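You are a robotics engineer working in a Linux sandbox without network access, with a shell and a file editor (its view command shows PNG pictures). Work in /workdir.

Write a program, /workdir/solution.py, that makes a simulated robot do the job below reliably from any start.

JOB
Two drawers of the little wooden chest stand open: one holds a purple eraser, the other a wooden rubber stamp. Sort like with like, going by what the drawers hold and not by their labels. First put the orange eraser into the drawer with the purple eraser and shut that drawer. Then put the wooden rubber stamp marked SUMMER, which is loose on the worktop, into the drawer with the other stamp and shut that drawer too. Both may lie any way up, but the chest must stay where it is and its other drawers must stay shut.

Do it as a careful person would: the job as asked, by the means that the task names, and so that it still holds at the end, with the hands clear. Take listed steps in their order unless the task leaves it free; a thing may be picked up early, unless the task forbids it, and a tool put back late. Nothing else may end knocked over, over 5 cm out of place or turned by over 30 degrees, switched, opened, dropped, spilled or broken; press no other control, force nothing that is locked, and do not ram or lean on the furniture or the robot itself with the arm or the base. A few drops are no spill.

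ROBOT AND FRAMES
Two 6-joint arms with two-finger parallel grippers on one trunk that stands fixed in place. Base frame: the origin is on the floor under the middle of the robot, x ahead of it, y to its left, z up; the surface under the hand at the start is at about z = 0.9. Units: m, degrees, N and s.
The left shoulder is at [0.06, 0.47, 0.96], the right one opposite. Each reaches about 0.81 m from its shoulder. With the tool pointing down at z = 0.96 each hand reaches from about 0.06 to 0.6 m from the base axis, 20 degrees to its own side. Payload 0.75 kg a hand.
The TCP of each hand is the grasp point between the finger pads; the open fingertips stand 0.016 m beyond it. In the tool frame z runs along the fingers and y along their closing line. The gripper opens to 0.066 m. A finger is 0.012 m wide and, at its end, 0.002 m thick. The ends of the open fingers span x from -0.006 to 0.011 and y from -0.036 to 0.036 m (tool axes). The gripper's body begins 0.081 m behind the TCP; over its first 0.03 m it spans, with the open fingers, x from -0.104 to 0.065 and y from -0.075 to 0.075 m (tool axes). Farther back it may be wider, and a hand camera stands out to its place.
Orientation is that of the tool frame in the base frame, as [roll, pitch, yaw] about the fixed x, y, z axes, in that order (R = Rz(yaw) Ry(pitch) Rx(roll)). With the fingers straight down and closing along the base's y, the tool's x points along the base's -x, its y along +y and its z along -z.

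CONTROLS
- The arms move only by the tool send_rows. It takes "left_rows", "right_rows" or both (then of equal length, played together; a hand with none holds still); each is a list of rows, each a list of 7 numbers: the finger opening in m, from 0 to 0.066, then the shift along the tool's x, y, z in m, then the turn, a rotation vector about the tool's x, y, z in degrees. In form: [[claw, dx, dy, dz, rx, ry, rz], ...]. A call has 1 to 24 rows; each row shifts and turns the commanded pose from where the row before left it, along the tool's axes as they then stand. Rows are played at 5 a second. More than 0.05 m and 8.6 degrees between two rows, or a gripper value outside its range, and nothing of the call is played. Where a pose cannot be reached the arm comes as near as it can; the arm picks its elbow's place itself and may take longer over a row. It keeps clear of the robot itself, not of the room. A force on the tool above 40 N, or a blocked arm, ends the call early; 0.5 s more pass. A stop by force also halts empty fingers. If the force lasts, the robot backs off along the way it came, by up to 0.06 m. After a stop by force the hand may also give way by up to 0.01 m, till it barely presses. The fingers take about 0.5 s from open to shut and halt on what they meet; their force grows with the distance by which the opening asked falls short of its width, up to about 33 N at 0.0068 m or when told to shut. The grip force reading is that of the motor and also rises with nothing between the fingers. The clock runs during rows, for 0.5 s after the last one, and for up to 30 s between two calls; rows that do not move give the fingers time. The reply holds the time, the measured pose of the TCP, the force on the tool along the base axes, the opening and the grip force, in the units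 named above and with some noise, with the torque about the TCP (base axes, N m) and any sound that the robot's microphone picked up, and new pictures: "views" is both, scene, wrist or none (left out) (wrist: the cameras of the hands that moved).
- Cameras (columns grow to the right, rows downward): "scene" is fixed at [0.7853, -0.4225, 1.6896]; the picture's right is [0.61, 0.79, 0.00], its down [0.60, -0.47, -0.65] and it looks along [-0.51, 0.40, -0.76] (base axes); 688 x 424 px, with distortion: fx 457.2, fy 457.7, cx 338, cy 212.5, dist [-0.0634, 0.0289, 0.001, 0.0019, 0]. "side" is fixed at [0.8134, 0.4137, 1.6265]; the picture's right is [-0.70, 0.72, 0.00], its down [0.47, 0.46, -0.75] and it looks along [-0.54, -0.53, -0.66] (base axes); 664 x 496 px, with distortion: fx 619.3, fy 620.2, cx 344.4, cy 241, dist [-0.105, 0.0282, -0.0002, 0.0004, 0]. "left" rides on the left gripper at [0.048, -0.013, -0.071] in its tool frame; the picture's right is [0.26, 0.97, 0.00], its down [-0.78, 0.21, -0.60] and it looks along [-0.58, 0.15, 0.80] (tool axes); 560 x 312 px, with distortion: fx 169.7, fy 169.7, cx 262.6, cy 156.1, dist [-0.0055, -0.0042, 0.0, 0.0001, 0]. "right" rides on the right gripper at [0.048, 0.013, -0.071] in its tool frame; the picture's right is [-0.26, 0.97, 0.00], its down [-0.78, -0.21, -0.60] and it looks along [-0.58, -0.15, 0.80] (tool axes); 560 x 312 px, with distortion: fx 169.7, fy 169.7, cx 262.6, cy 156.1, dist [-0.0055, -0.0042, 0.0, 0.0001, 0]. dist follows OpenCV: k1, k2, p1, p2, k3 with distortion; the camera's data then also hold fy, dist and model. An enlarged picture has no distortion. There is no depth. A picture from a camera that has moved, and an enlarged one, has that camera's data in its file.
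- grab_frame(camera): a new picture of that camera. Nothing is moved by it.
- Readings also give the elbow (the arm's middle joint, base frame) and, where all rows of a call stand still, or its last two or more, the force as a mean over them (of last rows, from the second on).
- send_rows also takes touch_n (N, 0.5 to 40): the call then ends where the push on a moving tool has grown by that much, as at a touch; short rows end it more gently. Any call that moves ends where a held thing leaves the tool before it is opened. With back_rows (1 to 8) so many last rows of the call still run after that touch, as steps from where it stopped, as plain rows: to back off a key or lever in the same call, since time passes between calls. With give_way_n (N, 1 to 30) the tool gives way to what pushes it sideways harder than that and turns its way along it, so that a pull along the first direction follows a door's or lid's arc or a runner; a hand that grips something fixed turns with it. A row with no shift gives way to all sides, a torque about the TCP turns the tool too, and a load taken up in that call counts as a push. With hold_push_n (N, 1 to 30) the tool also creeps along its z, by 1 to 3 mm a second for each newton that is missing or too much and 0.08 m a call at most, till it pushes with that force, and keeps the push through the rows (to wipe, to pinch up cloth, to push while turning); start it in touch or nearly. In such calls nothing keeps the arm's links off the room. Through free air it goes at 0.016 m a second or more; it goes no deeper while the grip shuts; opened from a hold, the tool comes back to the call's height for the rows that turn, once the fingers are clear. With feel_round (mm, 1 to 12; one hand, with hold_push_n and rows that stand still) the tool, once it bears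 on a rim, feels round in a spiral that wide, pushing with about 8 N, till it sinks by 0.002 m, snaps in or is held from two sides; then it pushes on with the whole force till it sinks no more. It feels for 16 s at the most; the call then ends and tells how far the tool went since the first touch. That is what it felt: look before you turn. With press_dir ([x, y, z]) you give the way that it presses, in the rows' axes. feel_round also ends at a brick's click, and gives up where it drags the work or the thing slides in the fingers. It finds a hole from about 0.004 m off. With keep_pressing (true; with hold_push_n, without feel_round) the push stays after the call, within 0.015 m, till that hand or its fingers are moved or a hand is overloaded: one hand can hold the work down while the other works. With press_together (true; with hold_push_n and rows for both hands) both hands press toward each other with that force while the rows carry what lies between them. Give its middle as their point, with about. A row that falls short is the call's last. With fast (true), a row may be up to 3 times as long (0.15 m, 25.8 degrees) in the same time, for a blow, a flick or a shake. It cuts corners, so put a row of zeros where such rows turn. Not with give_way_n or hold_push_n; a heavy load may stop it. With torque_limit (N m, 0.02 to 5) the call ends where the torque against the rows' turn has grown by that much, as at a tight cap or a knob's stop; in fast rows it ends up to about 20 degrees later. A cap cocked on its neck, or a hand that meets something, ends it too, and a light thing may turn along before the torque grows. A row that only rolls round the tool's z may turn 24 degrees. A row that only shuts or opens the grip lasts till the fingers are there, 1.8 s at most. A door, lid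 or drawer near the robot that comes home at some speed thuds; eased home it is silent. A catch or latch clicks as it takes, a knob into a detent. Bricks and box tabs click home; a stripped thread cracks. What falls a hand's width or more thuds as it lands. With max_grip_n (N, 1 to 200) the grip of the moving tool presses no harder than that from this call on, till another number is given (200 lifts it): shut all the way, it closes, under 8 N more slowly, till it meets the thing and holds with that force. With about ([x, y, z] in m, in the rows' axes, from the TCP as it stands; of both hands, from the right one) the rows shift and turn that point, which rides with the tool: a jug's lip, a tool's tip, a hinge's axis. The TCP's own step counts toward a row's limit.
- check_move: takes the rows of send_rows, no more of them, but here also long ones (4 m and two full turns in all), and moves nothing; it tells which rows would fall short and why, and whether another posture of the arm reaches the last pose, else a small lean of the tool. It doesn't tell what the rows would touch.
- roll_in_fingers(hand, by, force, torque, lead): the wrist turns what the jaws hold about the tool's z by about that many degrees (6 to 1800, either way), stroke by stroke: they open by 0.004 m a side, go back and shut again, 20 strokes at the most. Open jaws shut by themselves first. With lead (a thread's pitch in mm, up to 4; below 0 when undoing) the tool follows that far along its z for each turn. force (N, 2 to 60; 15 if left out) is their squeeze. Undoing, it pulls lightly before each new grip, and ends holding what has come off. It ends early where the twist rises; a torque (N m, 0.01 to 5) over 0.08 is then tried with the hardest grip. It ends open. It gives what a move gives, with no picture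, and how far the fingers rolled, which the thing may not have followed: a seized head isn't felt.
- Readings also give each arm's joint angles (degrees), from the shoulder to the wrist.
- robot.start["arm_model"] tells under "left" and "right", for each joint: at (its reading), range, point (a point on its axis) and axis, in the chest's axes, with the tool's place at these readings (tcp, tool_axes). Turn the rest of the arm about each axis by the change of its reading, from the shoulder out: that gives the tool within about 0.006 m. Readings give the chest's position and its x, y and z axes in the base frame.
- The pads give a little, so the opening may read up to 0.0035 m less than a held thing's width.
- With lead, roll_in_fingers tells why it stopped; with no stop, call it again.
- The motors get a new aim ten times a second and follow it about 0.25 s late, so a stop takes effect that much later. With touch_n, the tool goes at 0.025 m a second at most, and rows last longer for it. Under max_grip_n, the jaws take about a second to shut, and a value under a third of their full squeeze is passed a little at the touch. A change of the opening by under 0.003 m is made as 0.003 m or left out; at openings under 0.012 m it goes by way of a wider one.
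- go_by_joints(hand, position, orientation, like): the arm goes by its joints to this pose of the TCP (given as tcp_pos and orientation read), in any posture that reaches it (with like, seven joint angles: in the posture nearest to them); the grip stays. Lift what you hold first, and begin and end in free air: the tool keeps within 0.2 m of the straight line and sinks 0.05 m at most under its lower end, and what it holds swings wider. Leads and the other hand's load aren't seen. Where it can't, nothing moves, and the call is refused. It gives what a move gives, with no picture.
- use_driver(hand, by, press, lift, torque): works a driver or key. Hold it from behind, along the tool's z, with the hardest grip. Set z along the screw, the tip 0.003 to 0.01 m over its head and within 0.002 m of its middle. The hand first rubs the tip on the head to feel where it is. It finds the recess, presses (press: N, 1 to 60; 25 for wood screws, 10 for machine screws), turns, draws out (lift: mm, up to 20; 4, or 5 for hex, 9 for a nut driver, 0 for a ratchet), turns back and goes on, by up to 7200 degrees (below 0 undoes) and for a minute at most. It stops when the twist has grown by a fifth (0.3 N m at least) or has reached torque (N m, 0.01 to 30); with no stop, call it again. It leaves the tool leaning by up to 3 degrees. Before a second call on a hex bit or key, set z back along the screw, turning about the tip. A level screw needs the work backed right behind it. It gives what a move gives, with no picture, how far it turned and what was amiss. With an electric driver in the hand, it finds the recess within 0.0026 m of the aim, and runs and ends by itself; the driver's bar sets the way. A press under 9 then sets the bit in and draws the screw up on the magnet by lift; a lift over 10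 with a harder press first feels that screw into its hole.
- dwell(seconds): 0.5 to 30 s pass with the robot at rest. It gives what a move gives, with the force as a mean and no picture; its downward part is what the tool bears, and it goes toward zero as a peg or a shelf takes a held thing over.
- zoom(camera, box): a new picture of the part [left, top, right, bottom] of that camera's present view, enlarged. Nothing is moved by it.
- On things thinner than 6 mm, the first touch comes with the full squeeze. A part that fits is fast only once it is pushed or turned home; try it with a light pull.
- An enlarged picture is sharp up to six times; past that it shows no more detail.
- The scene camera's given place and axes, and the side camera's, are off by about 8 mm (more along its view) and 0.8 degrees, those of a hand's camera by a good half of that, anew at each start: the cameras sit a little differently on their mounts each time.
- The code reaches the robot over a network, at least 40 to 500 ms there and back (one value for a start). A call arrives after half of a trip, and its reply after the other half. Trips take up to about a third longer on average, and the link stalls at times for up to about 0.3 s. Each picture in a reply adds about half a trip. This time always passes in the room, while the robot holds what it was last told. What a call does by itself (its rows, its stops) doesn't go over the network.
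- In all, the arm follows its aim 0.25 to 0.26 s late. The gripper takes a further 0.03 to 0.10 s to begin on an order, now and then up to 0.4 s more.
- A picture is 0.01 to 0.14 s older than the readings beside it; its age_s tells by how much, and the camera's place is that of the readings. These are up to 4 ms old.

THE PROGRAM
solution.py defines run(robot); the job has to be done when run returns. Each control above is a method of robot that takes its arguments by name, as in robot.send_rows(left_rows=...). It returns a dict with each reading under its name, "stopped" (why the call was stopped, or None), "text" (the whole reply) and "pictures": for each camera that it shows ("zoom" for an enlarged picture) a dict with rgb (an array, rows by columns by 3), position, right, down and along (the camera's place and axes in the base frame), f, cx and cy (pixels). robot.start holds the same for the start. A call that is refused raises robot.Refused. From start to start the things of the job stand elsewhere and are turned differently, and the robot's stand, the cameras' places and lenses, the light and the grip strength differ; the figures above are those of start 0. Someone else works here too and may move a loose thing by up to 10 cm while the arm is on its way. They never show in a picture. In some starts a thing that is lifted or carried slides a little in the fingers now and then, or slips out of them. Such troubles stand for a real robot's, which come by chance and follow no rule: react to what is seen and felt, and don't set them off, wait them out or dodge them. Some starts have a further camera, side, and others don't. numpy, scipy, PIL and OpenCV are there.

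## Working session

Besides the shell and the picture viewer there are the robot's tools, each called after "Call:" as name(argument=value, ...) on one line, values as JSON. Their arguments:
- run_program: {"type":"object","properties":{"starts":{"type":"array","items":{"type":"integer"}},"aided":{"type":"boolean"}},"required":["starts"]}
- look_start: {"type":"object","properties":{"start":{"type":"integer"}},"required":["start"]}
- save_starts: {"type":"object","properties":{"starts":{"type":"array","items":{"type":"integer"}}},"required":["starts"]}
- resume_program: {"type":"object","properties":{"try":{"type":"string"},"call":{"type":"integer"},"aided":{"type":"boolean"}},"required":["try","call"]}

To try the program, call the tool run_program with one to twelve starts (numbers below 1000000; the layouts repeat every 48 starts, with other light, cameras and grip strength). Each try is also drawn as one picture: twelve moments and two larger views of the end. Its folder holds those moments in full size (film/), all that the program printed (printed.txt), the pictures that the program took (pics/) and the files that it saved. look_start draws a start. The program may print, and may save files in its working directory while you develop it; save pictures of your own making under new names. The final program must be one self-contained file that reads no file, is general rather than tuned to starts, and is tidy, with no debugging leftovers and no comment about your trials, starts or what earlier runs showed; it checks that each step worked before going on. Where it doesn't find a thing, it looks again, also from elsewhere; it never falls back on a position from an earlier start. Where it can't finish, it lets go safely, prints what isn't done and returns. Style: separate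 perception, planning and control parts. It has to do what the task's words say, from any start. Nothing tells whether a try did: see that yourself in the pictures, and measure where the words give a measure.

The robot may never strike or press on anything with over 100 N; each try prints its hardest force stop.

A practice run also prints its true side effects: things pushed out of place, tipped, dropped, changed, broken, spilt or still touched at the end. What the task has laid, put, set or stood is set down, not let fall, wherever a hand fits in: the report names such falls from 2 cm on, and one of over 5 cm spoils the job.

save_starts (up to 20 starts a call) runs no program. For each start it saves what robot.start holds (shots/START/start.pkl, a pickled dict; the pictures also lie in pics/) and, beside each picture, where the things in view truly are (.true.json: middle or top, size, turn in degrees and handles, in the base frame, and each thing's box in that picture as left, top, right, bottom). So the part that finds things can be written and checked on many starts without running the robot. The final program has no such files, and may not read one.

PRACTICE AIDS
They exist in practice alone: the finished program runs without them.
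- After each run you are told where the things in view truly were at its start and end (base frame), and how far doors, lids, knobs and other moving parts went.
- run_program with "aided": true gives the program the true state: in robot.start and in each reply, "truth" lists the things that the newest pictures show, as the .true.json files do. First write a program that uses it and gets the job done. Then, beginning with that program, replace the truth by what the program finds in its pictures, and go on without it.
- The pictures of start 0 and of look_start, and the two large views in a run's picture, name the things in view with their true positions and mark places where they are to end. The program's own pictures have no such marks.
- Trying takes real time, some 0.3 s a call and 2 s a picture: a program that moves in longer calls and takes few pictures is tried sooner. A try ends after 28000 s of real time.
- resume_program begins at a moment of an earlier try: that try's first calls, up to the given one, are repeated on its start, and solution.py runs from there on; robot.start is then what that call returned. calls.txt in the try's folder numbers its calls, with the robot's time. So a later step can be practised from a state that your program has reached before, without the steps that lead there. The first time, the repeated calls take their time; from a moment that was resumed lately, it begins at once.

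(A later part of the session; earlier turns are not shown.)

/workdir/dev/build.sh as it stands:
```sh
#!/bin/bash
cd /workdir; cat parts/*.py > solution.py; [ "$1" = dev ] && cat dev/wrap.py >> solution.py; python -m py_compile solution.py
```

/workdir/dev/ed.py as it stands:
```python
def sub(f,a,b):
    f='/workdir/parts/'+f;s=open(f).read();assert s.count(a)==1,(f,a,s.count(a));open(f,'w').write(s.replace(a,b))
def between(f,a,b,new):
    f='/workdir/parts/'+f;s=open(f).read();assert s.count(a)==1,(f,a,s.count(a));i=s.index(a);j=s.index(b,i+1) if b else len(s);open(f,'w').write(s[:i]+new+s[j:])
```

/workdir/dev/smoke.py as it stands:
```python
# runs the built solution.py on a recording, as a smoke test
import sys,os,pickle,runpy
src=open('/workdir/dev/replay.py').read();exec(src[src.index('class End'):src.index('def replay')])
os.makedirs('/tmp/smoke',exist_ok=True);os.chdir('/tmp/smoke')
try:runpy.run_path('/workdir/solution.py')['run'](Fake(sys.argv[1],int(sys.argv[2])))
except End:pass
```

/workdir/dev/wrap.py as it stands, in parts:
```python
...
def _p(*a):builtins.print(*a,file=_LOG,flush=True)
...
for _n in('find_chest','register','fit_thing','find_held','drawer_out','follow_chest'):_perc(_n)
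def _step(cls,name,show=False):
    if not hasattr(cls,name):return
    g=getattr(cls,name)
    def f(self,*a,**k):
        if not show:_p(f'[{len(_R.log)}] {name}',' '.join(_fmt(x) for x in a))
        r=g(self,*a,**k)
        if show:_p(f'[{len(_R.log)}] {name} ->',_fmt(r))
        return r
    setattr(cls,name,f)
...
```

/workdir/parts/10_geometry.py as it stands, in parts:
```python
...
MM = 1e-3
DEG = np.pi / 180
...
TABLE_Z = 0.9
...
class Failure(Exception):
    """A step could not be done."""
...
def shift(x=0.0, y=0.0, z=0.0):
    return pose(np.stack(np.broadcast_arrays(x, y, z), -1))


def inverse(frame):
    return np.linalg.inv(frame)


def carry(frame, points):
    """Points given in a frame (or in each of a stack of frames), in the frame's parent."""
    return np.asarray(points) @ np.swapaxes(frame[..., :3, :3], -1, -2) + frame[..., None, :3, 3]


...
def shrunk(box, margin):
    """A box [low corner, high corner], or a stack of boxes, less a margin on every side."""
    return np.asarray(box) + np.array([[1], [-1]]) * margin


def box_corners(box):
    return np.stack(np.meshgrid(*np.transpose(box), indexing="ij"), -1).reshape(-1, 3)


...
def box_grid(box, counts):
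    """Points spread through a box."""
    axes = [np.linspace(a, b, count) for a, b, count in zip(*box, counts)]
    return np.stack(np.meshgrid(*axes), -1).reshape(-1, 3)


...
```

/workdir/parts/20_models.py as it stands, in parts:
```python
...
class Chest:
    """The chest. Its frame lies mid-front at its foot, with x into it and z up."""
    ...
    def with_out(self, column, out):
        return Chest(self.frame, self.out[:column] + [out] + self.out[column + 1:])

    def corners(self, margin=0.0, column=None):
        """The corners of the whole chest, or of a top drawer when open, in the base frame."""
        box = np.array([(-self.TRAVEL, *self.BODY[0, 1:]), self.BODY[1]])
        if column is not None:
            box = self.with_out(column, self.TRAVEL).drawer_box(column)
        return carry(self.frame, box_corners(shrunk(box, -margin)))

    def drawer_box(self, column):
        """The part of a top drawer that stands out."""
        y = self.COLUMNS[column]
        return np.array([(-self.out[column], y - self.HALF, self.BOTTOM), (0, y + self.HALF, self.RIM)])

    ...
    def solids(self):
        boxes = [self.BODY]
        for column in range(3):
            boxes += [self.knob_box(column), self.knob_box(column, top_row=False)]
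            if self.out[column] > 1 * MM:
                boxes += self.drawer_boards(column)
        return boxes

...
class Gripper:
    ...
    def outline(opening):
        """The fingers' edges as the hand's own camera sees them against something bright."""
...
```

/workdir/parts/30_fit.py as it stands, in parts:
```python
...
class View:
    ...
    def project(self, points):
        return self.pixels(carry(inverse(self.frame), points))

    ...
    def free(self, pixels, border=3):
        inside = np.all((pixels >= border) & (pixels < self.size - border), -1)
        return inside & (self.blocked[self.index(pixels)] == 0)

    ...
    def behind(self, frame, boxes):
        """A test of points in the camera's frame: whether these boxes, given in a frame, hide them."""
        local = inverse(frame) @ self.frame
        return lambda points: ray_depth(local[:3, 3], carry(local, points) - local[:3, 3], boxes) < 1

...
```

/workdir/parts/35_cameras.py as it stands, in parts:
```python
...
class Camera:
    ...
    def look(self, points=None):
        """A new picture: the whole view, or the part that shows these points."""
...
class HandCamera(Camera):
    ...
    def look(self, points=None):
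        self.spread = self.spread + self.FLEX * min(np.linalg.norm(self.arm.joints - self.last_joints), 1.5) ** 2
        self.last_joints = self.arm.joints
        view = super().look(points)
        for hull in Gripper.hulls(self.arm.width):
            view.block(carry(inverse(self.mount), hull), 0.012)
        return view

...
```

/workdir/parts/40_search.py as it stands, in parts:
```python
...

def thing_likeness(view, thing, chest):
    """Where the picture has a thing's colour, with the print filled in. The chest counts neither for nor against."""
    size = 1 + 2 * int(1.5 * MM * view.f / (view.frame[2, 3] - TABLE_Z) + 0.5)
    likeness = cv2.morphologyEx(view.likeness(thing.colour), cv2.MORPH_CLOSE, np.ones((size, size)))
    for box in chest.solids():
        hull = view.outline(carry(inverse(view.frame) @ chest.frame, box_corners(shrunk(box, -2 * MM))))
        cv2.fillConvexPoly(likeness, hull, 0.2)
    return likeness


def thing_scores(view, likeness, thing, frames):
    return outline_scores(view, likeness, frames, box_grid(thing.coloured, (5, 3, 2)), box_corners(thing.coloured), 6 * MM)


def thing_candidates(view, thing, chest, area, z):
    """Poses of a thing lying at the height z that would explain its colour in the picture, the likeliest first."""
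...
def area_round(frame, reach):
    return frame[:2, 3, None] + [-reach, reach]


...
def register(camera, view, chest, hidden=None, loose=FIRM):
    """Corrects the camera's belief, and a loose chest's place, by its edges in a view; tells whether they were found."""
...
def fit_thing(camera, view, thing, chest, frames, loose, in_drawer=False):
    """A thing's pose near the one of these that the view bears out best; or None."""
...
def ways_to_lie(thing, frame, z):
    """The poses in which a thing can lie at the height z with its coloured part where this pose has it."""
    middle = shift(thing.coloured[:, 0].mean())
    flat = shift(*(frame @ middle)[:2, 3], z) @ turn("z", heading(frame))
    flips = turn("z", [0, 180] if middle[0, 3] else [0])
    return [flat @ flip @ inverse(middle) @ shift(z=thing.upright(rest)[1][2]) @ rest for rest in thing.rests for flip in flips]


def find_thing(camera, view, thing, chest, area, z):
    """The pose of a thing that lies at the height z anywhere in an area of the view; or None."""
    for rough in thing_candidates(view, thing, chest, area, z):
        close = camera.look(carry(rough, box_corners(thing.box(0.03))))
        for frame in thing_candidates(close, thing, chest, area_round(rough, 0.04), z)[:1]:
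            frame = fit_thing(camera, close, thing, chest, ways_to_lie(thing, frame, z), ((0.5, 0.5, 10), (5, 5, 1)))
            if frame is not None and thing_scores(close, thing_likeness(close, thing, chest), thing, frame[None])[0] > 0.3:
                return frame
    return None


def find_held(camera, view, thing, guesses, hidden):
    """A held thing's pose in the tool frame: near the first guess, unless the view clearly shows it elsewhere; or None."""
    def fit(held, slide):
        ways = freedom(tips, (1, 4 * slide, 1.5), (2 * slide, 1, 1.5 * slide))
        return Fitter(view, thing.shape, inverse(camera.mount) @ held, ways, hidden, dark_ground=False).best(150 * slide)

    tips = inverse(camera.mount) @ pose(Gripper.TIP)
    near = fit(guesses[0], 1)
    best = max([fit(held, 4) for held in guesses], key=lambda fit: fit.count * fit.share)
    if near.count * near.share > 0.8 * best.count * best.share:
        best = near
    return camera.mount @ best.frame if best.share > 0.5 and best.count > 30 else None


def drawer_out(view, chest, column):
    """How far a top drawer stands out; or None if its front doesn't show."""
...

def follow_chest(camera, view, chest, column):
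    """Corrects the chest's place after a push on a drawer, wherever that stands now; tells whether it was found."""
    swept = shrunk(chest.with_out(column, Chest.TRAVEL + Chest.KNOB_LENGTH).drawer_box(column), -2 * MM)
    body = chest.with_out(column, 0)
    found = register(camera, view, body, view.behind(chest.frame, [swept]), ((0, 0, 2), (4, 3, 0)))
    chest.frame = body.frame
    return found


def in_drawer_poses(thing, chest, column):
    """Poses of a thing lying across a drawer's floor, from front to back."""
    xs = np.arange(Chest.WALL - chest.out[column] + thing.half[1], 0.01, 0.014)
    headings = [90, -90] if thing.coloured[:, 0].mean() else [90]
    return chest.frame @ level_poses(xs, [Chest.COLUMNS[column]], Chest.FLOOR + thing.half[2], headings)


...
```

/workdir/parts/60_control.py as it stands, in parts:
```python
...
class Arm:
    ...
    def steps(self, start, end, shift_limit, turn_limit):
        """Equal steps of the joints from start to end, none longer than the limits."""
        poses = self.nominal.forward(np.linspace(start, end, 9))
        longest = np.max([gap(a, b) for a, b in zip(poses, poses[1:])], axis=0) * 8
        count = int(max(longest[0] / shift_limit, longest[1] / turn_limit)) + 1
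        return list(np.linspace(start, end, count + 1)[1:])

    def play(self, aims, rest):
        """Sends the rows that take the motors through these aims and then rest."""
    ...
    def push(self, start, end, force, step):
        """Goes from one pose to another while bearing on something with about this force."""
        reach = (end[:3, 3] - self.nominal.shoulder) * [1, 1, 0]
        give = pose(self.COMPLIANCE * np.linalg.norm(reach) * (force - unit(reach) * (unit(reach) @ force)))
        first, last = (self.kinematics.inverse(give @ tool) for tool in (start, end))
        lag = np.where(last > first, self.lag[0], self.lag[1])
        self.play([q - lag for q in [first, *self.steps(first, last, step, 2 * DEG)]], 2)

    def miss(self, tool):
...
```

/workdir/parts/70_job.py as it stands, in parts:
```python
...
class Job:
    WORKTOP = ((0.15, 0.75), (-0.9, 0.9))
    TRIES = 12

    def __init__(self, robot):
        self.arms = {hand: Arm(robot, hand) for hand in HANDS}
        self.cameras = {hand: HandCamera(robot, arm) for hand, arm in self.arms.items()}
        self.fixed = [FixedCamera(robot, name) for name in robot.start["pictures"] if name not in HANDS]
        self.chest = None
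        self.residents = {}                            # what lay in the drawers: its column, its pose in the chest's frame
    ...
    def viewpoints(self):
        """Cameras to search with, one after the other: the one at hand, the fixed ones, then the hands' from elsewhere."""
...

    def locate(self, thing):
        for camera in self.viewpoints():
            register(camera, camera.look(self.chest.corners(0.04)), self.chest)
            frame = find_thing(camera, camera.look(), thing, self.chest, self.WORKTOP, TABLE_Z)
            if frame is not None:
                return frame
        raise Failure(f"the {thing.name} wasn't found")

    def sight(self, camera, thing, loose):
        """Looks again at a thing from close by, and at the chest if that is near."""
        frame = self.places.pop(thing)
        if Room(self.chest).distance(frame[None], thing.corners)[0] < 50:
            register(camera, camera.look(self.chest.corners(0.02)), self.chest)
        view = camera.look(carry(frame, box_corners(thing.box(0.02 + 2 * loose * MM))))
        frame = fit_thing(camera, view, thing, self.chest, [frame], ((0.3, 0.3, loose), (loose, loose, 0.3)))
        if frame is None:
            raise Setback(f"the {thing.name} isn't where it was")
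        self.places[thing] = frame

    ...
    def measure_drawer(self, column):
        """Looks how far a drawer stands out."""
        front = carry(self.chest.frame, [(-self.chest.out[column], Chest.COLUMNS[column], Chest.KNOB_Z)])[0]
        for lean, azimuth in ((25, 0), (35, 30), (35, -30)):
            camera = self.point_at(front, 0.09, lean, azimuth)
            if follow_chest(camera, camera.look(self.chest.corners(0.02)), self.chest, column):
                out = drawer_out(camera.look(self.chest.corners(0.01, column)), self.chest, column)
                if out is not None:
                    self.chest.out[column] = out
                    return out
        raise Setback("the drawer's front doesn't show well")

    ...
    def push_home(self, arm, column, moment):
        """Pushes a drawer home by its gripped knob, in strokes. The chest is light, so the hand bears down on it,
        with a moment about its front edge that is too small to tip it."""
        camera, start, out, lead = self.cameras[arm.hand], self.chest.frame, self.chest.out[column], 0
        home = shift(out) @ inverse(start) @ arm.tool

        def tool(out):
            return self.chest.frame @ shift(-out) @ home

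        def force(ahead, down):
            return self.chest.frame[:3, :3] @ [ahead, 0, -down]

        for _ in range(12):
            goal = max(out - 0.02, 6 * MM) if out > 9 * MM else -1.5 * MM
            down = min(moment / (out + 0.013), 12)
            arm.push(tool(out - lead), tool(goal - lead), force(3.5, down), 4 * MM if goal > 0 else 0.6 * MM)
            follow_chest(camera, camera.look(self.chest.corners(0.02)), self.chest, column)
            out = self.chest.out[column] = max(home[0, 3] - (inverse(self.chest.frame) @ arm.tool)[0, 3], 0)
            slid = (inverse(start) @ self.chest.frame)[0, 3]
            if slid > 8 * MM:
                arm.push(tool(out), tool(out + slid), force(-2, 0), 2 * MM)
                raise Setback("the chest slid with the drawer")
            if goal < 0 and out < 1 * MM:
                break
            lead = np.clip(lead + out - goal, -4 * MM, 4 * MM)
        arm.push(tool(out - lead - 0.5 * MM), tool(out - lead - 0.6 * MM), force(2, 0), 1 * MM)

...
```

View /tmp/m.png

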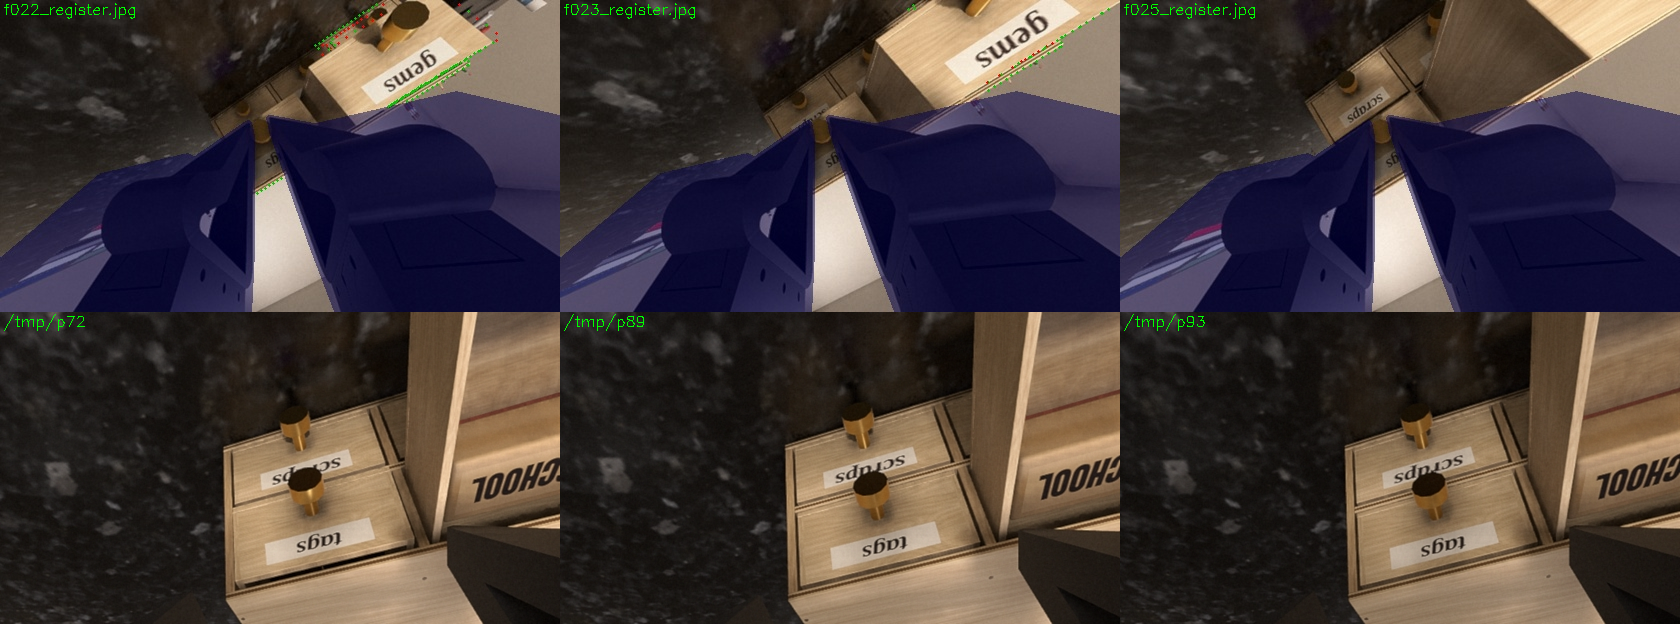

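```bash
cd /workdir && python - <<'E'
exec(open('dev/ed.py').read())
# --- push: ease into the force
sub('60_control.py','''        self.play([q - lag for q in [first, *self.steps(first, last, step, 2 * DEG)]], 2)
''','''        self.play(self.steps(self.aim, first - lag, 3 * step, 2 * DEG) + self.steps(first - lag, last - lag, step, 2 * DEG), 2)
''')
between('40_search.py','def follow_chest(','def in_drawer_poses','''def follow_chest(camera, view, chest, column):
    """Corrects the chest's place after a push on a drawer, without going by that drawer; tells whether it was found."""
    swept = shrunk(chest.with_out(column, chest.out[column] + Chest.KNOB_LENGTH).drawer_box(column), -2 * MM)
    body = chest.with_out(column, 0)
    found = register(camera, view, body, view.behind(chest.frame, [swept]), ((0, 0, 2), (4, 3, 0)))
    chest.frame = body.frame
    return found


''')
sub('70_job.py','''                out = drawer_out(camera.look(self.chest.corners(0.01, column)), self.chest, column)
''','''                view = camera.look(self.chest.corners(0.01, column))
                follow_chest(camera, view, self.chest, column)
                out = drawer_out(view, self.chest, column)
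''')
sub('70_job.py','''        camera, start, out, lead = self.cameras[arm.hand], self.chest.frame, self.chest.out[column], 0
        home = shift(out) @ inverse(start) @ arm.tool
''','''        start, out, lead = self.chest.frame, self.chest.out[column], 0
        home = shift(out) @ inverse(start) @ arm.tool
        watchers = [camera for camera in self.fixed if register(camera, camera.look(self.chest.corners(0.03)), self.chest)]
        watcher = (watchers + [self.cameras[arm.hand]])[0]
''')
sub('70_job.py','''            follow_chest(camera, camera.look(self.chest.corners(0.02)), self.chest, column)
            out = self.chest''','''            follow_chest(watcher, watcher.look(self.chest.corners(0.03)), self.chest, column)
            out = self.chest''')
# --- strict check of a found thing
between('40_search.py','def find_thing(','def find_held','''def colour_bears_out(view, thing, chest, frame):
    """Whether a thing in this pose is in view, with its colour all within its outline and not round it."""
    def mask(box):
        picture = np.zeros_like(view.blocked)
        return cv2.fillConvexPoly(picture, view.outline(carry(inverse(view.frame) @ frame, box_corners(box))), 1) > 0

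    if not view.free(view.project(carry(frame, box_grid(thing.box(), (7, 3, 3))))).mean() > 0.9:
        return False
    likeness, shown = thing_likeness(view, thing, chest), ~chest_mask(view, chest) & (view.blocked == 0)
    inside, ring = mask(thing.coloured), mask(thing.box(7 * MM)) & ~mask(thing.box(2 * MM))
    if (inside & shown).sum() < 0.6 * inside.sum():
        return False
    return likeness[inside & shown].mean() - (likeness * shown)[ring].mean() > 0.5


def find_thing(camera, view, thing, chest, area, z):
    """The pose of a thing that lies at the height z anywhere in an area of the view; or None."""
    for rough in thing_candidates(view, thing, chest, area, z):
        close = camera.look(carry(rough, box_corners(thing.box(0.03))))
        for frame in thing_candidates(close, thing, chest, area_round(rough, 0.04), z)[:1]:
            frame = fit_thing(camera, close, thing, chest, ways_to_lie(thing, frame, z), ((0.5, 0.5, 10), (5, 5, 1)))
            if frame is not None and colour_bears_out(close, thing, chest, frame):
                return frame
    return None


''')
between('40_search.py','def thing_likeness(','def thing_scores','''def chest_mask(view, chest):
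    mask = np.zeros_like(view.blocked)
    for box in chest.solids():
        cv2.fillConvexPoly(mask, view.outline(carry(inverse(view.frame) @ chest.frame, box_corners(shrunk(box, -2 * MM)))), 1)
    return mask > 0


def thing_likeness(view, thing, chest):
    """Where the picture has a thing's colour, with the print filled in. The chest counts neither for nor against."""
    size = 1 + 2 * int(1.5 * MM * view.f / (view.frame[2, 3] - TABLE_Z) + 0.5)
    likeness = cv2.morphologyEx(view.likeness(thing.colour), cv2.MORPH_CLOSE, np.ones((size, size)))
    return np.where(chest_mask(view, chest), np.float32(0.2), likeness)


''')
between('70_job.py','    def locate(self, thing):','    def sight(','''    def locate(self, thing):
        """Searches the worktop for a thing: about the chest first, then all over."""
        for reach in (0.45, 0.9):
            for camera in self.viewpoints():
                register(camera, camera.look(self.chest.corners(0.04)), self.chest)
                area = (self.WORKTOP, self.chest.frame[1, 3] + np.array([-reach, reach]))
                frame = find_thing(camera, camera.look(), thing, self.chest, area, TABLE_Z)
                if frame is not None:
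                    return frame
        raise Failure(f"the {thing.name} wasn't found")

''')
sub('70_job.py','WORKTOP = ((0.15, 0.75), (-0.9, 0.9))','WORKTOP = (0.15, 0.72)')
s=open('dev/wrap.py').read()
s=s.replace("def _step(cls","""_ocb=colour_bears_out
def colour_bears_out(view,thing,chest,frame):
    r=_ocb(view,thing,chest,frame)
    def mask(box):return cv2.fillConvexPoly(np.zeros_like(view.blocked),view.outline(carry(inverse(view.frame)@frame,box_corners(box))),1)>0
    L=thing_likeness(view,thing,chest);sh=~chest_mask(view,chest)&(view.blocked==0);i=mask(thing.coloured);g=mask(thing.box(.007))&~mask(thing.box(.002))
    _p(f'  colour {r} shown {(i&sh).sum()/max(i.sum(),1):.2f} fill {(L*sh)[i].sum()/max((i&sh).sum(),1):.2f} ring {(L*sh)[g].sum()/max(g.sum(),1):.2f}');return r
def _step(cls""")
open('dev/wrap.py','w').write(s)
E
dev/build.sh dev && python dev/smoke.py 016_start48 45 && echo ok
```

```text
cpu 20 calls 45
ok
```

Call:
run_program(starts=[49,51,52,53,56,62,67,65], aided=true)

```text
start 49: the program ran to its end; ended at 513 s after 250 calls; force stops 0; side effects: none; picture: runs/017_start49/film.png
truly, at the start (base frame, m): eraser middle [0.448, -0.165, 0.906], turned -20.0 degrees; inside of the tags drawer top [0.521, -0.129, 0.958], turned -90.0 degrees; tags drawer middle [0.518, -0.129, 0.97], slid to 0.075 (shut 0.0, open 0.075); summer stamp middle [0.406, 0.243, 0.913], turned 16.0 degrees; inside of the gems drawer top [0.521, -0.05, 0.958], turned -90.0 degrees; gems drawer middle [0.518, -0.05, 0.97], slid to 0.075 (shut 0.0, open 0.075); eraser middle [0.54, -0.128, 0.964], turned -90.0 degrees; school stamp middle [0.54, -0.05, 0.971], turned -90.0 degrees; foam square middle [0.533, 0.281, 0.901],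 turned -90.0 degrees; foam square middle [0.533, 0.268, 0.901], turned -90.0 degrees; foam square middle [0.545, 0.281, 0.901], turned -90.0 degrees; foam square middle [0.545, 0.268, 0.901], turned -90.0 degrees; trim chest middle [0.6, -0.05, 0.952], turned -90.0 degrees; foam square middle [0.545, 0.256, 0.901], turned -90.0 degrees; foam square middle [0.558, 0.268, 0.901], turned -90.0 degrees; spares drawer middle [0.593, -0.05, 0.92], slid to 0.0 (shut 0.0, open 0.075)
truly, at the end (base frame, m): eraser middle [0.581, -0.135, 0.97], turned -180.0 degrees; tags drawer middle [0.595, -0.13, 0.97], slid to 0.0001 (shut 0.0, open 0.075); summer stamp middle [0.575, -0.048, 0.971], turned -95.0 degrees; gems drawer middle [0.595, -0.051, 0.97], slid to 0.0002 (shut 0.0, open 0.075); foam square middle [0.529, 0.292, 0.902], turned -87.0 degrees; foam square middle [0.529, 0.28, 0.903], turned -87.0 degrees; foam square middle [0.542, 0.28, 0.903], turned -87.0 degrees; foam square middle [0.542, 0.268, 0.903], turned -87.0 degrees
truly, parts that move: tags drawer slides from 0 (shut) to 75 (open) mm: 75 at the start, -0 to 75 on the way, 0.1 at the end; gems drawer slides from 0 (shut) to 75 (open) mm: 75 at the start, -0 to 75 on the way, 0.2 at the end; spares drawer slides from 0 (shut) to 75 (open) mm: 0 at the start, 0 to 0 on the way, 0 at the end; buttons drawer slides from 0 (shut) to 75 (open) mm: 0 at the start, 0 to 0 on the way, 0 at the end; studs drawer slides from 0 (shut) to 75 (open) mm: 0 at the start, 0 to 0 on the way, 0 at the end; top middle drawer unit drawer slides from 0 (shut) to 475 (open) mm: 0 at the start, 0 to 0 on the way, 0 at the end; scraps drawer slides from 0 (shut) to 75 (open) mm: 0 at the start, 0 to 0 on the way, 0 at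 the end; second middle drawer unit drawer slides from 0 (shut) to 475 (open) mm: 0 at the start, 0 to 0 on the way, 0 at the end
Done: put the orange eraser with the purple eraser
Trying again: the drawer isn't shut.
Done: shut the purple eraser's drawer
Trying again: the fingers missed the SUMMER stamp.
Trying again: the fingers missed the SUMMER stamp.
Trying again: the fingers missed the SUMMER stamp.
Trying again: the left arm was stopped (None).
Done: put the SUMMER stamp with the other stamp
Done: shut the other stamp's drawer
cpu 117 calls 250

start 51: the program ran to its end; ended at 405 s after 235 calls; force stops 0; side effects: none; picture: runs/017_start51/film.png
truly, at the start (base frame, m): eraser middle [0.461, -0.113, 0.906], turned 129.0 degrees; inside of the tags drawer top [0.571, 0.021, 0.958], turned -90.0 degrees; tags drawer middle [0.568, 0.021, 0.97], slid to 0.075 (shut 0.0, open 0.075); summer stamp middle [0.462, 0.293, 0.913], turned -14.0 degrees; inside of the gems drawer top [0.571, 0.1, 0.958], turned -90.0 degrees; gems drawer middle [0.568, 0.1, 0.97], slid to 0.075 (shut 0.0, open 0.075); school stamp middle [0.59, 0.1, 0.971], turned -90.0 degrees; eraser middle [0.59, 0.022, 0.964], turned -90.0 degrees; top right drawer unit drawer middle [0.527, -0.45, 0.779], slid to 0.0 (shut 0.0, open 0.475); buttons drawer middle [0.643, 0.179, 0.97], slid to 0.0 (shut 0.0, open 0.075)
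truly, at the end (base frame, m): eraser middle [0.631, 0.02, 0.97], turned -48.0 degrees; inside of the tags drawer top [0.649, 0.021, 0.958], turned -90.0 degrees; tags drawer middle [0.646, 0.021, 0.97], slid to 0.0 (shut 0.0, open 0.075); summer stamp middle [0.634, 0.1, 0.971], turned -98.0 degrees; inside of the gems drawer top [0.648, 0.1, 0.958], turned -90.0 degrees; gems drawer middle [0.646, 0.1, 0.97], slid to 0.0002 (shut 0.0, open 0.075); foam square middle [0.579, 0.453, 0.901], turned -88.0 degrees; foam square middle [0.579, 0.441, 0.901], turned -88.0 degrees; foam square middle [0.58, 0.428, 0.901], turned -88.0 degrees; foam square middle [0.58, 0.416, 0.901], turned -88.0 degrees; foam square middle [0.591, 0.453, 0.901], turned -88.0 degrees; foam square middle [0.592, 0.441, 0.901], turned -88.0 degrees; foam square middle [0.592, 0.429, 0.901], turned -88.0 degrees; foam square middle [0.592, 0.416, 0.901], turned -88.0 degrees; foam square middle [0.593, 0.404, 0.901], turned -88.0 degrees; foam square middle [0.593, 0.392, 0.901], turned -88.0 degrees
truly, parts that move: tags drawer slides from 0 (shut) to 75 (open) mm: 75 at the start, -0 to 75 on the way, 0 at the end; gems drawer slides from 0 (shut) to 75 (open) mm: 75 at the start, -0 to 75 on the way, 0.2 at the end; top right drawer unit drawer slides from 0 (shut) to 475 (open) mm: 0 at the start, 0 to 0 on the way, 0 at the end; buttons drawer slides from 0 (shut) to 75 (open) mm: 0 at the start, 0 to 0 on the way, 0 at the end; spares drawer slides from 0 (shut) to 75 (open) mm: 0 at the start, 0 to 0 on the way, 0 at the end; studs drawer slides from 0 (shut) to 75 (open) mm: 0 at the start, 0 to 0 on the way, 0 at the end; top middle drawer unit drawer slides from 0 (shut) to 475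 (open) mm: 0 at the start, 0 to 0 on the way, 0 at the end; scraps drawer slides from 0 (shut) to 75 (open) mm: 0 at the start, 0 to 0 on the way, 0 at the end
Trying again: the orange eraser slid in the fingers.
Trying again: the orange eraser sat badly in the hand.
Trying again: the orange eraser slid in the fingers.
Done: put the orange eraser with the purple eraser
Done: shut the purple eraser's drawer
Trying again: the fingers missed the SUMMER stamp.
Trying again: the left arm was stopped (stopped in row 7 (left hand): the held thing left the tool; the commanded pose is now the measured one).
Trying again: the left arm was stopped (stopped in row 11 (left hand): the held thing left the tool; the commanded pose is now the measured one).
Done: put the SUMMER stamp with the other stamp
Done: shut the other stamp's drawer
cpu 101 calls 235

start 52: the program ran to its end; ended at 280 s after 161 calls; force stops 0; side effects: none; picture: runs/017_start52/film.png
truly, at the start (base frame, m): eraser middle [0.381, -0.256, 0.906], turned -101.0 degrees; inside of the tags drawer top [0.521, -0.029, 0.958], turned -90.0 degrees; tags drawer middle [0.518, -0.029, 0.97], slid to 0.075 (shut 0.0, open 0.075); summer stamp middle [0.483, 0.164, 0.913], turned -55.0 degrees; inside of the gems drawer top [0.521, 0.05, 0.958], turned -90.0 degrees; gems drawer middle [0.518, 0.05, 0.97], slid to 0.075 (shut 0.0, open 0.075); foam square middle [0.533, 0.406, 0.901], turned -90.0 degrees; foam square middle [0.533, 0.393, 0.901], turned -90.0 degrees; foam square middle [0.533, 0.381, 0.901], turned -90.0 degrees; foam square middle [0.545, 0.406, 0.901], turned -90.0 degrees; foam square middle [0.533, 0.369, 0.901], turned -90.0 degrees; foam square middle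 [0.545, 0.393, 0.901], turned -90.0 degrees; foam square middle [0.545, 0.381, 0.901], turned -90.0 degrees; foam square middle [0.558, 0.406, 0.901], turned -90.0 degrees; foam square middle [0.545, 0.369, 0.901], turned -90.0 degrees; foam square middle [0.558, 0.393, 0.901], turned -90.0 degrees
truly, at the end (base frame, m): eraser middle [0.584, -0.027, 0.964], turned 54.0 degrees; tags drawer middle [0.6, -0.027, 0.97], slid to 0.0 (shut 0.0, open 0.075); summer stamp middle [0.585, 0.048, 0.971], turned -93.0 degrees; inside of the gems drawer top [0.602, 0.052, 0.958], turned -89.0 degrees; gems drawer middle [0.599, 0.052, 0.97], slid to 0.0 (shut 0.0, open 0.075); foam square middle [0.533, 0.406, 0.901], turned -90.0 degrees; foam square middle [0.533, 0.393, 0.901], turned -90.0 degrees; foam square middle [0.533, 0.381, 0.901], turned -90.0 degrees; foam square middle [0.533, 0.369, 0.901], turned -90.0 degrees; foam square middle [0.545, 0.406, 0.901], turned -90.0 degrees; foam square middle [0.545, 0.393, 0.901], turned -90.0 degrees; foam square middle [0.545, 0.381, 0.901], turned -90.0 degrees; foam square middle [0.545, 0.369, 0.901], turned -90.0 degrees; foam square middle [0.558, 0.406, 0.901], turned -90.0 degrees; foam square middle [0.545, 0.356, 0.901], turned -90.0 degrees; foam square middle [0.558, 0.393, 0.901], turned -90.0 degrees
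truly, parts that move: tags drawer slides from 0 (shut) to 75 (open) mm: 75 at the start, -0 to 75 on the way, 0 at the end; gems drawer slides from 0 (shut) to 75 (open) mm: 75 at the start, -0 to 75 on the way, 0 at the end; buttons drawer slides from 0 (shut) to 75 (open) mm: 0 at the start, 0 to 0 on the way, 0 at the end; spares drawer slides from 0 (shut) to 75 (open) mm: 0 at the start, 0 to 0 on the way, 0 at the end; studs drawer slides from 0 (shut) to 75 (open) mm: 0 at the start, 0 to 0 on the way, 0 at the end; top middle drawer unit drawer slides from 0 (shut) to 475 (open) mm: 0 at the start, 0 to 0 on the way, 0 at the end; scraps drawer slides from 0 (shut) to 75 (open) mm: 0 at the start, 0 to 0 on the way, 0 at the end; top right drawer unit drawer slides from 0 (shut) to 475 (open) mm: 0 at the start, 0 to 0 on the way, 0 at the end
Done: put the orange eraser with the purple eraser
Done: shut the purple eraser's drawer
Done: put the SUMMER stamp with the other stamp
Done: shut the other stamp's drawer
cpu 53 calls 161

start 53: the program ran to its end; ended at 490 s after 255 calls; force stops 4, the hardest at 53 N; side effects: none; picture: runs/017_start53/film.png
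truly, at the start (base frame, m): eraser middle [0.522, -0.294, 0.906], turned 50.0 degrees; inside of the tags drawer top [0.521, -0.129, 0.958], turned -90.0 degrees; tags drawer middle [0.518, -0.129, 0.97], slid to 0.075 (shut 0.0, open 0.075); summer stamp middle [0.47, 0.028, 0.913], turned 167.0 degrees; inside of the gems drawer top [0.521, -0.05, 0.958], turned -90.0 degrees; gems drawer middle [0.518, -0.05, 0.97], slid to 0.075 (shut 0.0, open 0.075); eraser middle [0.54, -0.128, 0.964], turned -90.0 degrees; school stamp middle [0.54, -0.05, 0.971], turned -90.0 degrees; foam square middle [0.533, 0.306, 0.901], turned -90.0 degrees; foam square middle [0.533, 0.293, 0.901], turned -90.0 degrees; foam square middle [0.545, 0.306, 0.901], turned -90.0 degrees; foam square middle [0.533, 0.281, 0.901], turned -90.0 degrees; foam square middle [0.545, 0.293, 0.901], turned -90.0 degrees; foam square middle [0.533, 0.268, 0.901], turned -90.0 degrees; foam square middle [0.545, 0.281, 0.901], turned -90.0 degrees; foam square middle [0.545, 0.268, 0.901], turned -90.0 degrees
truly, at the end (base frame, m): eraser middle [0.58, -0.13, 0.97], turned -180.0 degrees; inside of the tags drawer top [0.597, -0.129, 0.958], turned -90.0 degrees; tags drawer middle [0.594, -0.129, 0.97], slid to 0.0002 (shut 0.0, open 0.075); summer stamp middle [0.47, 0.028, 0.913], turned 167.0 degrees; inside of the gems drawer top [0.522, -0.05, 0.958], turned -90.0 degrees; gems drawer middle [0.519, -0.05, 0.97], slid to 0.075 (shut 0.0, open 0.075); foam square middle [0.544, 0.288, 0.901], turned -105.0 degrees; foam square middle [0.552, 0.273, 0.901], turned -110.0 degrees; foam square middle [0.547, 0.261, 0.901], turned -110.0 degrees; foam square middle [0.543, 0.25, 0.901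], turned -110.0 degrees; foam square middle [0.559, 0.257, 0.901], turned -110.0 degrees; foam square middle [0.555, 0.245, 0.901], turned -110.0 degrees; foam square middle [0.55, 0.234, 0.901], turned -110.0 degrees; foam square middle [0.546, 0.222, 0.901], turned -110.0 degrees; foam square liner middle [0.573, 0.259, 0.9], turned -110.0 degrees; foam square middle [0.566, 0.241, 0.901], turned -110.0 degrees
truly, parts that move: tags drawer slides from 0 (shut) to 75 (open) mm: 75 at the start, -0 to 75 on the way, 0.2 at the end; gems drawer slides from 0 (shut) to 75 (open) mm: 75 at the start, 75 to 75 on the way, 75 at the end; buttons drawer slides from 0 (shut) to 75 (open) mm: 0 at the start, 0 to 0 on the way, 0 at the end; scraps drawer slides from 0 (shut) to 75 (open) mm: 0 at the start, 0 to 0 on the way, 0 at the end; studs drawer slides from 0 (shut) to 75 (open) mm: 0 at the start, 0 to 0 on the way, 0 at the end; spares drawer slides from 0 (shut) to 75 (open) mm: 0 at the start, 0 to 0 on the way, 0 at the end
Done: put the orange eraser with the purple eraser
Done: shut the purple eraser's drawer
Trying again: the fingers missed the SUMMER stamp.
Trying again: the fingers missed the SUMMER stamp.
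Trying again: the fingers missed the SUMMER stamp.
Trying again: the fingers missed the SUMMER stamp.
Trying again: the fingers missed the SUMMER stamp.
Trying again: the fingers missed the SUMMER stamp.
Trying again: the fingers missed the SUMMER stamp.
Trying again: the left arm was stopped (stopped in row 13 (left hand): the force on the tool passed its limit at 53 N (the readings are from after the stop); the commanded pose is now the measured one).
Trying again: the left arm was stopped (stopped in row 6 (left hand): the force on the tool passed its limit at 52 N (the readings are from after the stop); the commanded pose is now the measured one).
Trying again: the SUMMER stamp isn't where it was.
Trying again: the left arm was stopped (stopped in row 18 (left hand): the force on the tool passed its limit at 40 N (the readings are from after the stop); the commanded pose is now the measured one).
Trying again: the left arm was stopped (stopped in row 3 (left hand): the force on the tool passed its limit at 46 N (the readings are from after the stop); the commanded pose is now the measured one).
Giving up, as the left arm was stopped (stopped in row 3 (left hand): the force on the tool passed its limit at 46 N (the readings are from after the stop); the commanded pose is now the measured one). Not done: put the SUMMER stamp with the other stamp; shut the other stamp's drawer.
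cpu 181 calls 255

start 56: the program ran to its end; ended at 242 s after 147 calls; force stops 0; side effects: trim chest was pushed out of place; picture: runs/017_start56/film.png
truly, at the start (base frame, m): eraser middle [0.499, -0.109, 0.906], turned 102.0 degrees; inside of the tags drawer top [0.521, -0.029, 0.958], turned -90.0 degrees; tags drawer middle [0.518, -0.029, 0.97], slid to 0.075 (shut 0.0, open 0.075); summer stamp middle [0.362, 0.173, 0.913], turned 165.0 degrees; inside of the gems drawer top [0.521, 0.05, 0.958], turned -90.0 degrees; gems drawer middle [0.518, 0.05, 0.97], slid to 0.075 (shut 0.0, open 0.075); school stamp middle [0.54, 0.05, 0.971], turned -90.0 degrees; eraser middle [0.54, -0.028, 0.964], turned -90.0 degrees; buttons drawer middle [0.593, 0.129, 0.97], slid to 0.0 (shut 0.0, open 0.075); trim chest middle [0.6, 0.05, 0.952], turned -90.0 degrees; studs drawer middle [0.593, 0.129, 0.92], slid to 0.0 (shut 0.0, open 0.075); foam square middle [0.558, 0.307, 0.901], turned -90.0 degrees
truly, at the end (base frame, m): eraser middle [0.523, -0.029, 0.97], turned 39.0 degrees; inside of the tags drawer top [0.54, -0.034, 0.958], turned -94.0 degrees; tags drawer middle [0.537, -0.034, 0.97], slid to 0.0 (shut 0.0, open 0.075); summer stamp middle [0.527, 0.048, 0.971], turned 75.0 degrees; inside of the gems drawer top [0.546, 0.044, 0.958], turned -94.0 degrees; gems drawer middle [0.543, 0.044, 0.97], slid to 0.0 (shut 0.0, open 0.075); foam square middle [0.533, 0.406, 0.901], turned -90.0 degrees; foam square middle [0.533, 0.393, 0.901], turned -90.0 degrees; foam square middle [0.533, 0.381, 0.901], turned -90.0 degrees; foam square middle [0.533, 0.369, 0.901], turned -90.0 degrees; foam square middle [0.545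, 0.406, 0.901], turned -90.0 degrees; foam square middle [0.545, 0.393, 0.901], turned -90.0 degrees; foam square middle [0.545, 0.381, 0.901], turned -90.0 degrees; foam square middle [0.545, 0.369, 0.901], turned -90.0 degrees; foam square middle [0.558, 0.406, 0.901], turned -90.0 degrees; foam square middle [0.545, 0.356, 0.901], turned -90.0 degrees
truly, parts that move: tags drawer slides from 0 (shut) to 75 (open) mm: 75 at the start, -0 to 75 on the way, 0 at the end; gems drawer slides from 0 (shut) to 75 (open) mm: 75 at the start, -0 to 75 on the way, 0 at the end; buttons drawer slides from 0 (shut) to 75 (open) mm: 0 at the start, 0 to 0 on the way, 0 at the end; studs drawer slides from 0 (shut) to 75 (open) mm: 0 at the start, 0 to 0 on the way, 0 at the end; top middle drawer unit drawer slides from 0 (shut) to 475 (open) mm: 0 at the start, 0 to 0 on the way, 0 at the end; spares drawer slides from 0 (shut) to 75 (open) mm: 0 at the start, 0 to 0 on the way, 0 at the end; scraps drawer slides from 0 (shut) to 75 (open) mm: 0 at the start, 0 to 0 on the way, 0 at the end
Done: put the orange eraser with the purple eraser
Done: shut the purple eraser's drawer
Trying again: the SUMMER stamp slid in the fingers.
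Done: put the SUMMER stamp with the other stamp
Done: shut the other stamp's drawer
cpu 49 calls 147

start 62: the program ran to its end; ended at 1303 s after 642 calls; force stops 0; side effects: none; picture: runs/017_start62/film.png
truly, at the start (base frame, m): eraser middle [0.453, -0.156, 0.906], turned -24.0 degrees; inside of the tags drawer top [0.521, 0.071, 0.958], turned -90.0 degrees; tags drawer middle [0.518, 0.071, 0.97], slid to 0.075 (shut 0.0, open 0.075); summer stamp middle [0.434, 0.263, 0.913], turned -82.0 degrees; inside of the gems drawer top [0.521, 0.15, 0.958], turned -90.0 degrees; gems drawer middle [0.518, 0.15, 0.97], slid to 0.075 (shut 0.0, open 0.075); school stamp middle [0.54, 0.15, 0.971], turned -90.0 degrees; eraser middle [0.54, 0.072, 0.964], turned -90.0 degrees; buttons drawer middle [0.593, 0.229, 0.97], slid to 0.0 (shut 0.0, open 0.075); trim chest middle [0.6, 0.15, 0.952], turned -90.0 degrees; studs drawer middle [0.593, 0.229, 0.92], slid to 0.0 (shut 0.0, open 0.075); scraps drawer middle [0.593, 0.071, 0.92], slid to 0.0 (shut 0.0, open 0.075)
truly, at the end (base frame, m): eraser middle [0.583, 0.071, 0.97], turned -46.0 degrees; tags drawer middle [0.596, 0.071, 0.97], slid to 0.0 (shut 0.0, open 0.075); summer stamp middle [0.363, 0.147, 0.913], turned 134.0 degrees; inside of the gems drawer top [0.523, 0.149, 0.958], turned -89.0 degrees; gems drawer middle [0.52, 0.149, 0.97], slid to 0.075 (shut 0.0, open 0.075); foam square middle [0.558, 0.419, 0.901], turned -90.0 degrees; foam square middle [0.558, 0.407, 0.901], turned -90.0 degrees; foam square liner middle [0.57, 0.45, 0.9], turned -90.0 degrees; foam square middle [0.57, 0.419, 0.901], turned -90.0 degrees; foam square middle [0.57, 0.407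, 0.901], turned -90.0 degrees; foam square middle [0.57, 0.394, 0.901], turned -90.0 degrees; foam square middle [0.582, 0.419, 0.901], turned -90.0 degrees; foam square middle [0.582, 0.407, 0.901], turned -90.0 degrees; foam square middle [0.582, 0.394, 0.901], turned -90.0 degrees; foam square middle [0.595, 0.431, 0.901], turned -90.0 degrees; foam square middle [0.595, 0.419, 0.901], turned -90.0 degrees
truly, parts that move: tags drawer slides from 0 (shut) to 75 (open) mm: 75 at the start, -0 to 75 on the way, 0 at the end; gems drawer slides from 0 (shut) to 75 (open) mm: 75 at the start, 75 to 75 on the way, 75 at the end; buttons drawer slides from 0 (shut) to 75 (open) mm: 0 at the start, 0 to 0 on the way, 0 at the end; studs drawer slides from 0 (shut) to 75 (open) mm: 0 at the start, 0 to 0 on the way, 0 at the end; scraps drawer slides from 0 (shut) to 75 (open) mm: 0 at the start, 0 to 0 on the way, 0 at the end; spares drawer slides from 0 (shut) to 75 (open) mm: 0 at the start, 0 to 0 on the way, 0 at the end
Trying again: the orange eraser isn't where it was.
Done: put the orange eraser with the purple eraser
Done: shut the purple eraser's drawer
Trying again: the SUMMER stamp isn't in its drawer.
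Trying again: the SUMMER stamp isn't in its drawer.
Trying again: the SUMMER stamp isn't in its drawer.
Trying again: the SUMMER stamp isn't in its drawer.
Trying again: the SUMMER stamp isn't in its drawer.
Trying again: the SUMMER stamp isn't in its drawer.
Trying again: the SUMMER stamp isn't in its drawer.
Trying again: the SUMMER stamp isn't in its drawer.
Trying again: the SUMMER stamp isn't in its drawer.
Trying again: the SUMMER stamp isn't in its drawer.
Trying again: the SUMMER stamp isn't in its drawer.
Trying again: the SUMMER stamp isn't in its drawer.
Giving up, as the SUMMER stamp isn't in its drawer. Not done: put the SUMMER stamp with the other stamp; shut the other stamp's drawer.
cpu 429 calls 642

start 67: the program ran to its end; ended at 437 s after 218 calls; force stops 10, the hardest at 46 N; side effects: liner was pushed out of place; offcut was pushed out of place; picture: runs/017_start67/film.png
truly, at the start (base frame, m): eraser middle [0.406, -0.295, 0.906], turned 145.0 degrees; inside of the tags drawer top [0.521, -0.179, 0.958], turned -90.0 degrees; tags drawer middle [0.518, -0.179, 0.97], slid to 0.075 (shut 0.0, open 0.075); summer stamp middle [0.484, -0.072, 0.913], turned -100.0 degrees; inside of the gems drawer top [0.521, -0.1, 0.958], turned -90.0 degrees; gems drawer middle [0.518, -0.1, 0.97], slid to 0.075 (shut 0.0, open 0.075); eraser middle [0.54, -0.178, 0.964], turned -90.0 degrees; school stamp middle [0.54, -0.1, 0.971], turned -90.0 degrees; trim chest middle [0.6, -0.1, 0.952], turned -90.0 degrees; foam square middle [0.533, 0.256, 0.901], turned -90.0 degrees; spares drawer middle [0.593, -0.1, 0.92], slid to 0.0 (shut 0.0, open 0.075); buttons drawer middle [0.593, -0.021, 0.97], slid to 0.0 (shut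 0.0, open 0.075); foam square middle [0.533, 0.243, 0.901], turned -90.0 degrees; foam square middle [0.545, 0.256, 0.901], turned -90.0 degrees; foam square middle [0.533, 0.231, 0.901], turned -90.0 degrees; foam square middle [0.545, 0.243, 0.901], turned -90.0 degrees
truly, at the end (base frame, m): eraser middle [0.577, -0.177, 0.964], turned 87.0 degrees; inside of the tags drawer top [0.613, -0.177, 0.958], turned -93.0 degrees; tags drawer middle [0.611, -0.177, 0.97], slid to 0.0017 (shut 0.0, open 0.075); summer stamp middle [0.486, -0.072, 0.913], turned -100.0 degrees; inside of the gems drawer top [0.551, -0.095, 0.958], turned -93.0 degrees; gems drawer middle [0.549, -0.095, 0.97], slid to 0.0683 (shut 0.0, open 0.075); foam square middle [0.525, 0.178, 0.901], turned -91.0 degrees; foam square middle [0.538, 0.182, 0.901], turned -92.0 degrees; foam square middle [0.521, 0.166, 0.901], turned -94.0 degrees; foam square middle [0.536, 0.167, 0.901], turned -106.0 degrees; foam square middle [0.518, 0.154, 0.901], turned -90.0 degrees; foam square middle [0.55, 0.177, 0.901], turned -91.0 degrees; foam square middle [0.531, 0.153, 0.901], turned -81.0 degrees; foam square middle [0.562, 0.177, 0.901], turned -91.0 degrees; foam square middle [0.548, 0.163, 0.902], turned -87.0 degrees; foam square middle [0.523, 0.14, 0.901], turned -96.0 degrees
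truly, parts that move: tags drawer slides from 0 (shut) to 75 (open) mm: 75 at the start, -0 to 75 on the way, 1.7 at the end; gems drawer slides from 0 (shut) to 75 (open) mm: 75 at the start, 65.7 to 75 on the way, 68.3 at the end; spares drawer slides from 0 (shut) to 75 (open) mm: 0 at the start, 0 to 0 on the way, 0 at the end; buttons drawer slides from 0 (shut) to 75 (open) mm: 0 at the start, 0 to 0 on the way, 0 at the end; studs drawer slides from 0 (shut) to 75 (open) mm: 0 at the start, 0 to 0 on the way, 0 at the end; top middle drawer unit drawer slides from 0 (shut) to 475 (open) mm: 0 at the start, 0 to 0 on the way, 0 at the end; scraps drawer slides from 0 (shut) to 75 (open) mm: 0 at the start, 0 to 0 on the way, 0 at the end; second middle drawer unit drawer slides from 0 (shut) to 475 (open) mm: 0 at the start, 0 to 0 on the way, 0 at the end
ith the drawer.
Done: shut the purple eraser's drawer
Trying again: the right arm was stopped (stopped in row 3 (right hand): the force on the tool passed its limit at 40 N (the readings are from after the stop); the commanded pose is now the measured one).
Trying again: the SUMMER stamp isn't where it was.
Trying again: the left arm was stopped (stopped in row 13 (left hand): the force on the tool passed its limit at 40 N (the readings are from after the stop); the commanded pose is now the measured one).
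Trying again: the left arm was stopped (stopped in row 19 (left hand): the force on the tool passed its limit at 40 N (the readings are from after the stop); the commanded pose is now the measured one).
Trying again: the left arm was stopped (stopped in row 2 (left hand): the force on the tool passed its limit at 40 N (the readings are from after the stop); the commanded pose is now the measured one).
Trying again: the left arm was stopped (stopped in row 4 (left hand): the force on the tool passed its limit at 40 N (the readings are from after the stop); the commanded pose is now the measured one).
Trying again: the left arm was stopped (stopped in row 5 (left hand): the force on the tool passed its limit at 40 N (the readings are from after the stop); the commanded pose is now the measured one).
Trying again: the left arm was stopped (stopped in row 3 (left hand): the force on the tool passed its limit at 40 N (the readings are from after the stop); the commanded pose is now the measured one).
Trying again: the SUMMER stamp lies otherwise than it seemed to.
Trying again: the left arm was stopped (stopped in row 9 (left hand): the force on the tool passed its limit at 40 N (the readings are from after the stop); the commanded pose is now the measured one).
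Trying again: the left arm was stopped (stopped in row 9 (left hand): the force on the tool passed its limit at 46 N (the readings are from after the stop); the commanded pose is now the measured one).
Trying again: the left arm was stopped (stopped in row 16 (left hand): the force on the tool passed its limit at 40 N (the readings are from after the stop); the commanded pose is now the measured one).
Giving up, as the left arm was stopped (stopped in row 16 (left hand): the force on the tool passed its limit at 40 N (the readings are from after the stop); the commanded pose is now the measured one). Not done: put the SUMMER stamp with the other stamp; shut the other stamp's drawer.
cpu 133 calls 218

start 65: the program ran to its end; ended at 381 s after 233 calls; force stops 0; side effects: none; picture: runs/017_start65/film.png
truly, at the start (base frame, m): eraser middle [0.401, -0.194, 0.906], turned -113.0 degrees; inside of the tags drawer top [0.571, -0.129, 0.958], turned -90.0 degrees; tags drawer middle [0.568, -0.129, 0.97], slid to 0.075 (shut 0.0, open 0.075); summer stamp middle [0.5, 0.124, 0.913], turned -43.0 degrees; inside of the gems drawer top [0.571, -0.05, 0.958], turned -90.0 degrees; gems drawer middle [0.568, -0.05, 0.97], slid to 0.075 (shut 0.0, open 0.075); eraser middle [0.59, -0.128, 0.964], turned -90.0 degrees; school stamp middle [0.59, -0.05, 0.971], turned -90.0 degrees; foam square middle [0.583, 0.268, 0.901], turned -90.0 degrees; foam square middle [0.595, 0.281, 0.901], turned -90.0 degrees; foam square middle [0.595, 0.268, 0.901], turned -90.0 degrees; foam square middle [0.595, 0.256, 0.901], turned -90.0 degrees; foam square middle [0.608, 0.268, 0.901], turned -90.0 degrees
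truly, at the end (base frame, m): eraser middle [0.645, -0.099, 0.97], turned 1.0 degrees; tags drawer middle [0.66, -0.12, 0.97], slid to 0.0002 (shut 0.0, open 0.075); summer stamp middle [0.643, -0.038, 0.971], turned -91.0 degrees; gems drawer middle [0.657, -0.041, 0.97], slid to 0.0012 (shut 0.0, open 0.075)
truly, parts that move: tags drawer slides from 0 (shut) to 75 (open) mm: 75 at the start, -0 to 75 on the way, 0.2 at the end; gems drawer slides from 0 (shut) to 75 (open) mm: 75 at the start, 1.2 to 75 on the way, 1.2 at the end; scraps drawer slides from 0 (shut) to 75 (open) mm: 0 at the start, 0 to 0 on the way, 0 at the end; buttons drawer slides from 0 (shut) to 75 (open) mm: 0 at the start, 0 to 0 on the way, 0 at the end; studs drawer slides from 0 (shut) to 75 (open) mm: 0 at the start, 0 to 0 on the way, 0 at the end; top middle drawer unit drawer slides from 0 (shut) to 475 (open) mm: 0 at the start, 0 to 0 on the way, 0 at the end; spares drawer slides from 0 (shut) to 75 (open) mm: 0 at the start, 0 to 0 on the way, -0 at the end; second middle drawer unit drawer slides from 0 (shut) to 475 (open) mm: 0 at the start, 0 to 0 on the way, 0 at the end
Trying again: the orange eraser slid in the fingers.
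Done: put the orange eraser with the purple eraser
Trying again: the drawer isn't shut.
Trying again: the chest slid with the drawer.
Trying again: the chest slid with the drawer.
Done: shut the purple eraser's drawer
Trying again: the SUMMER stamp slid in the fingers.
Done: put the SUMMER stamp with the other stamp
Done: shut the other stamp's drawer
cpu 75 calls 233
```

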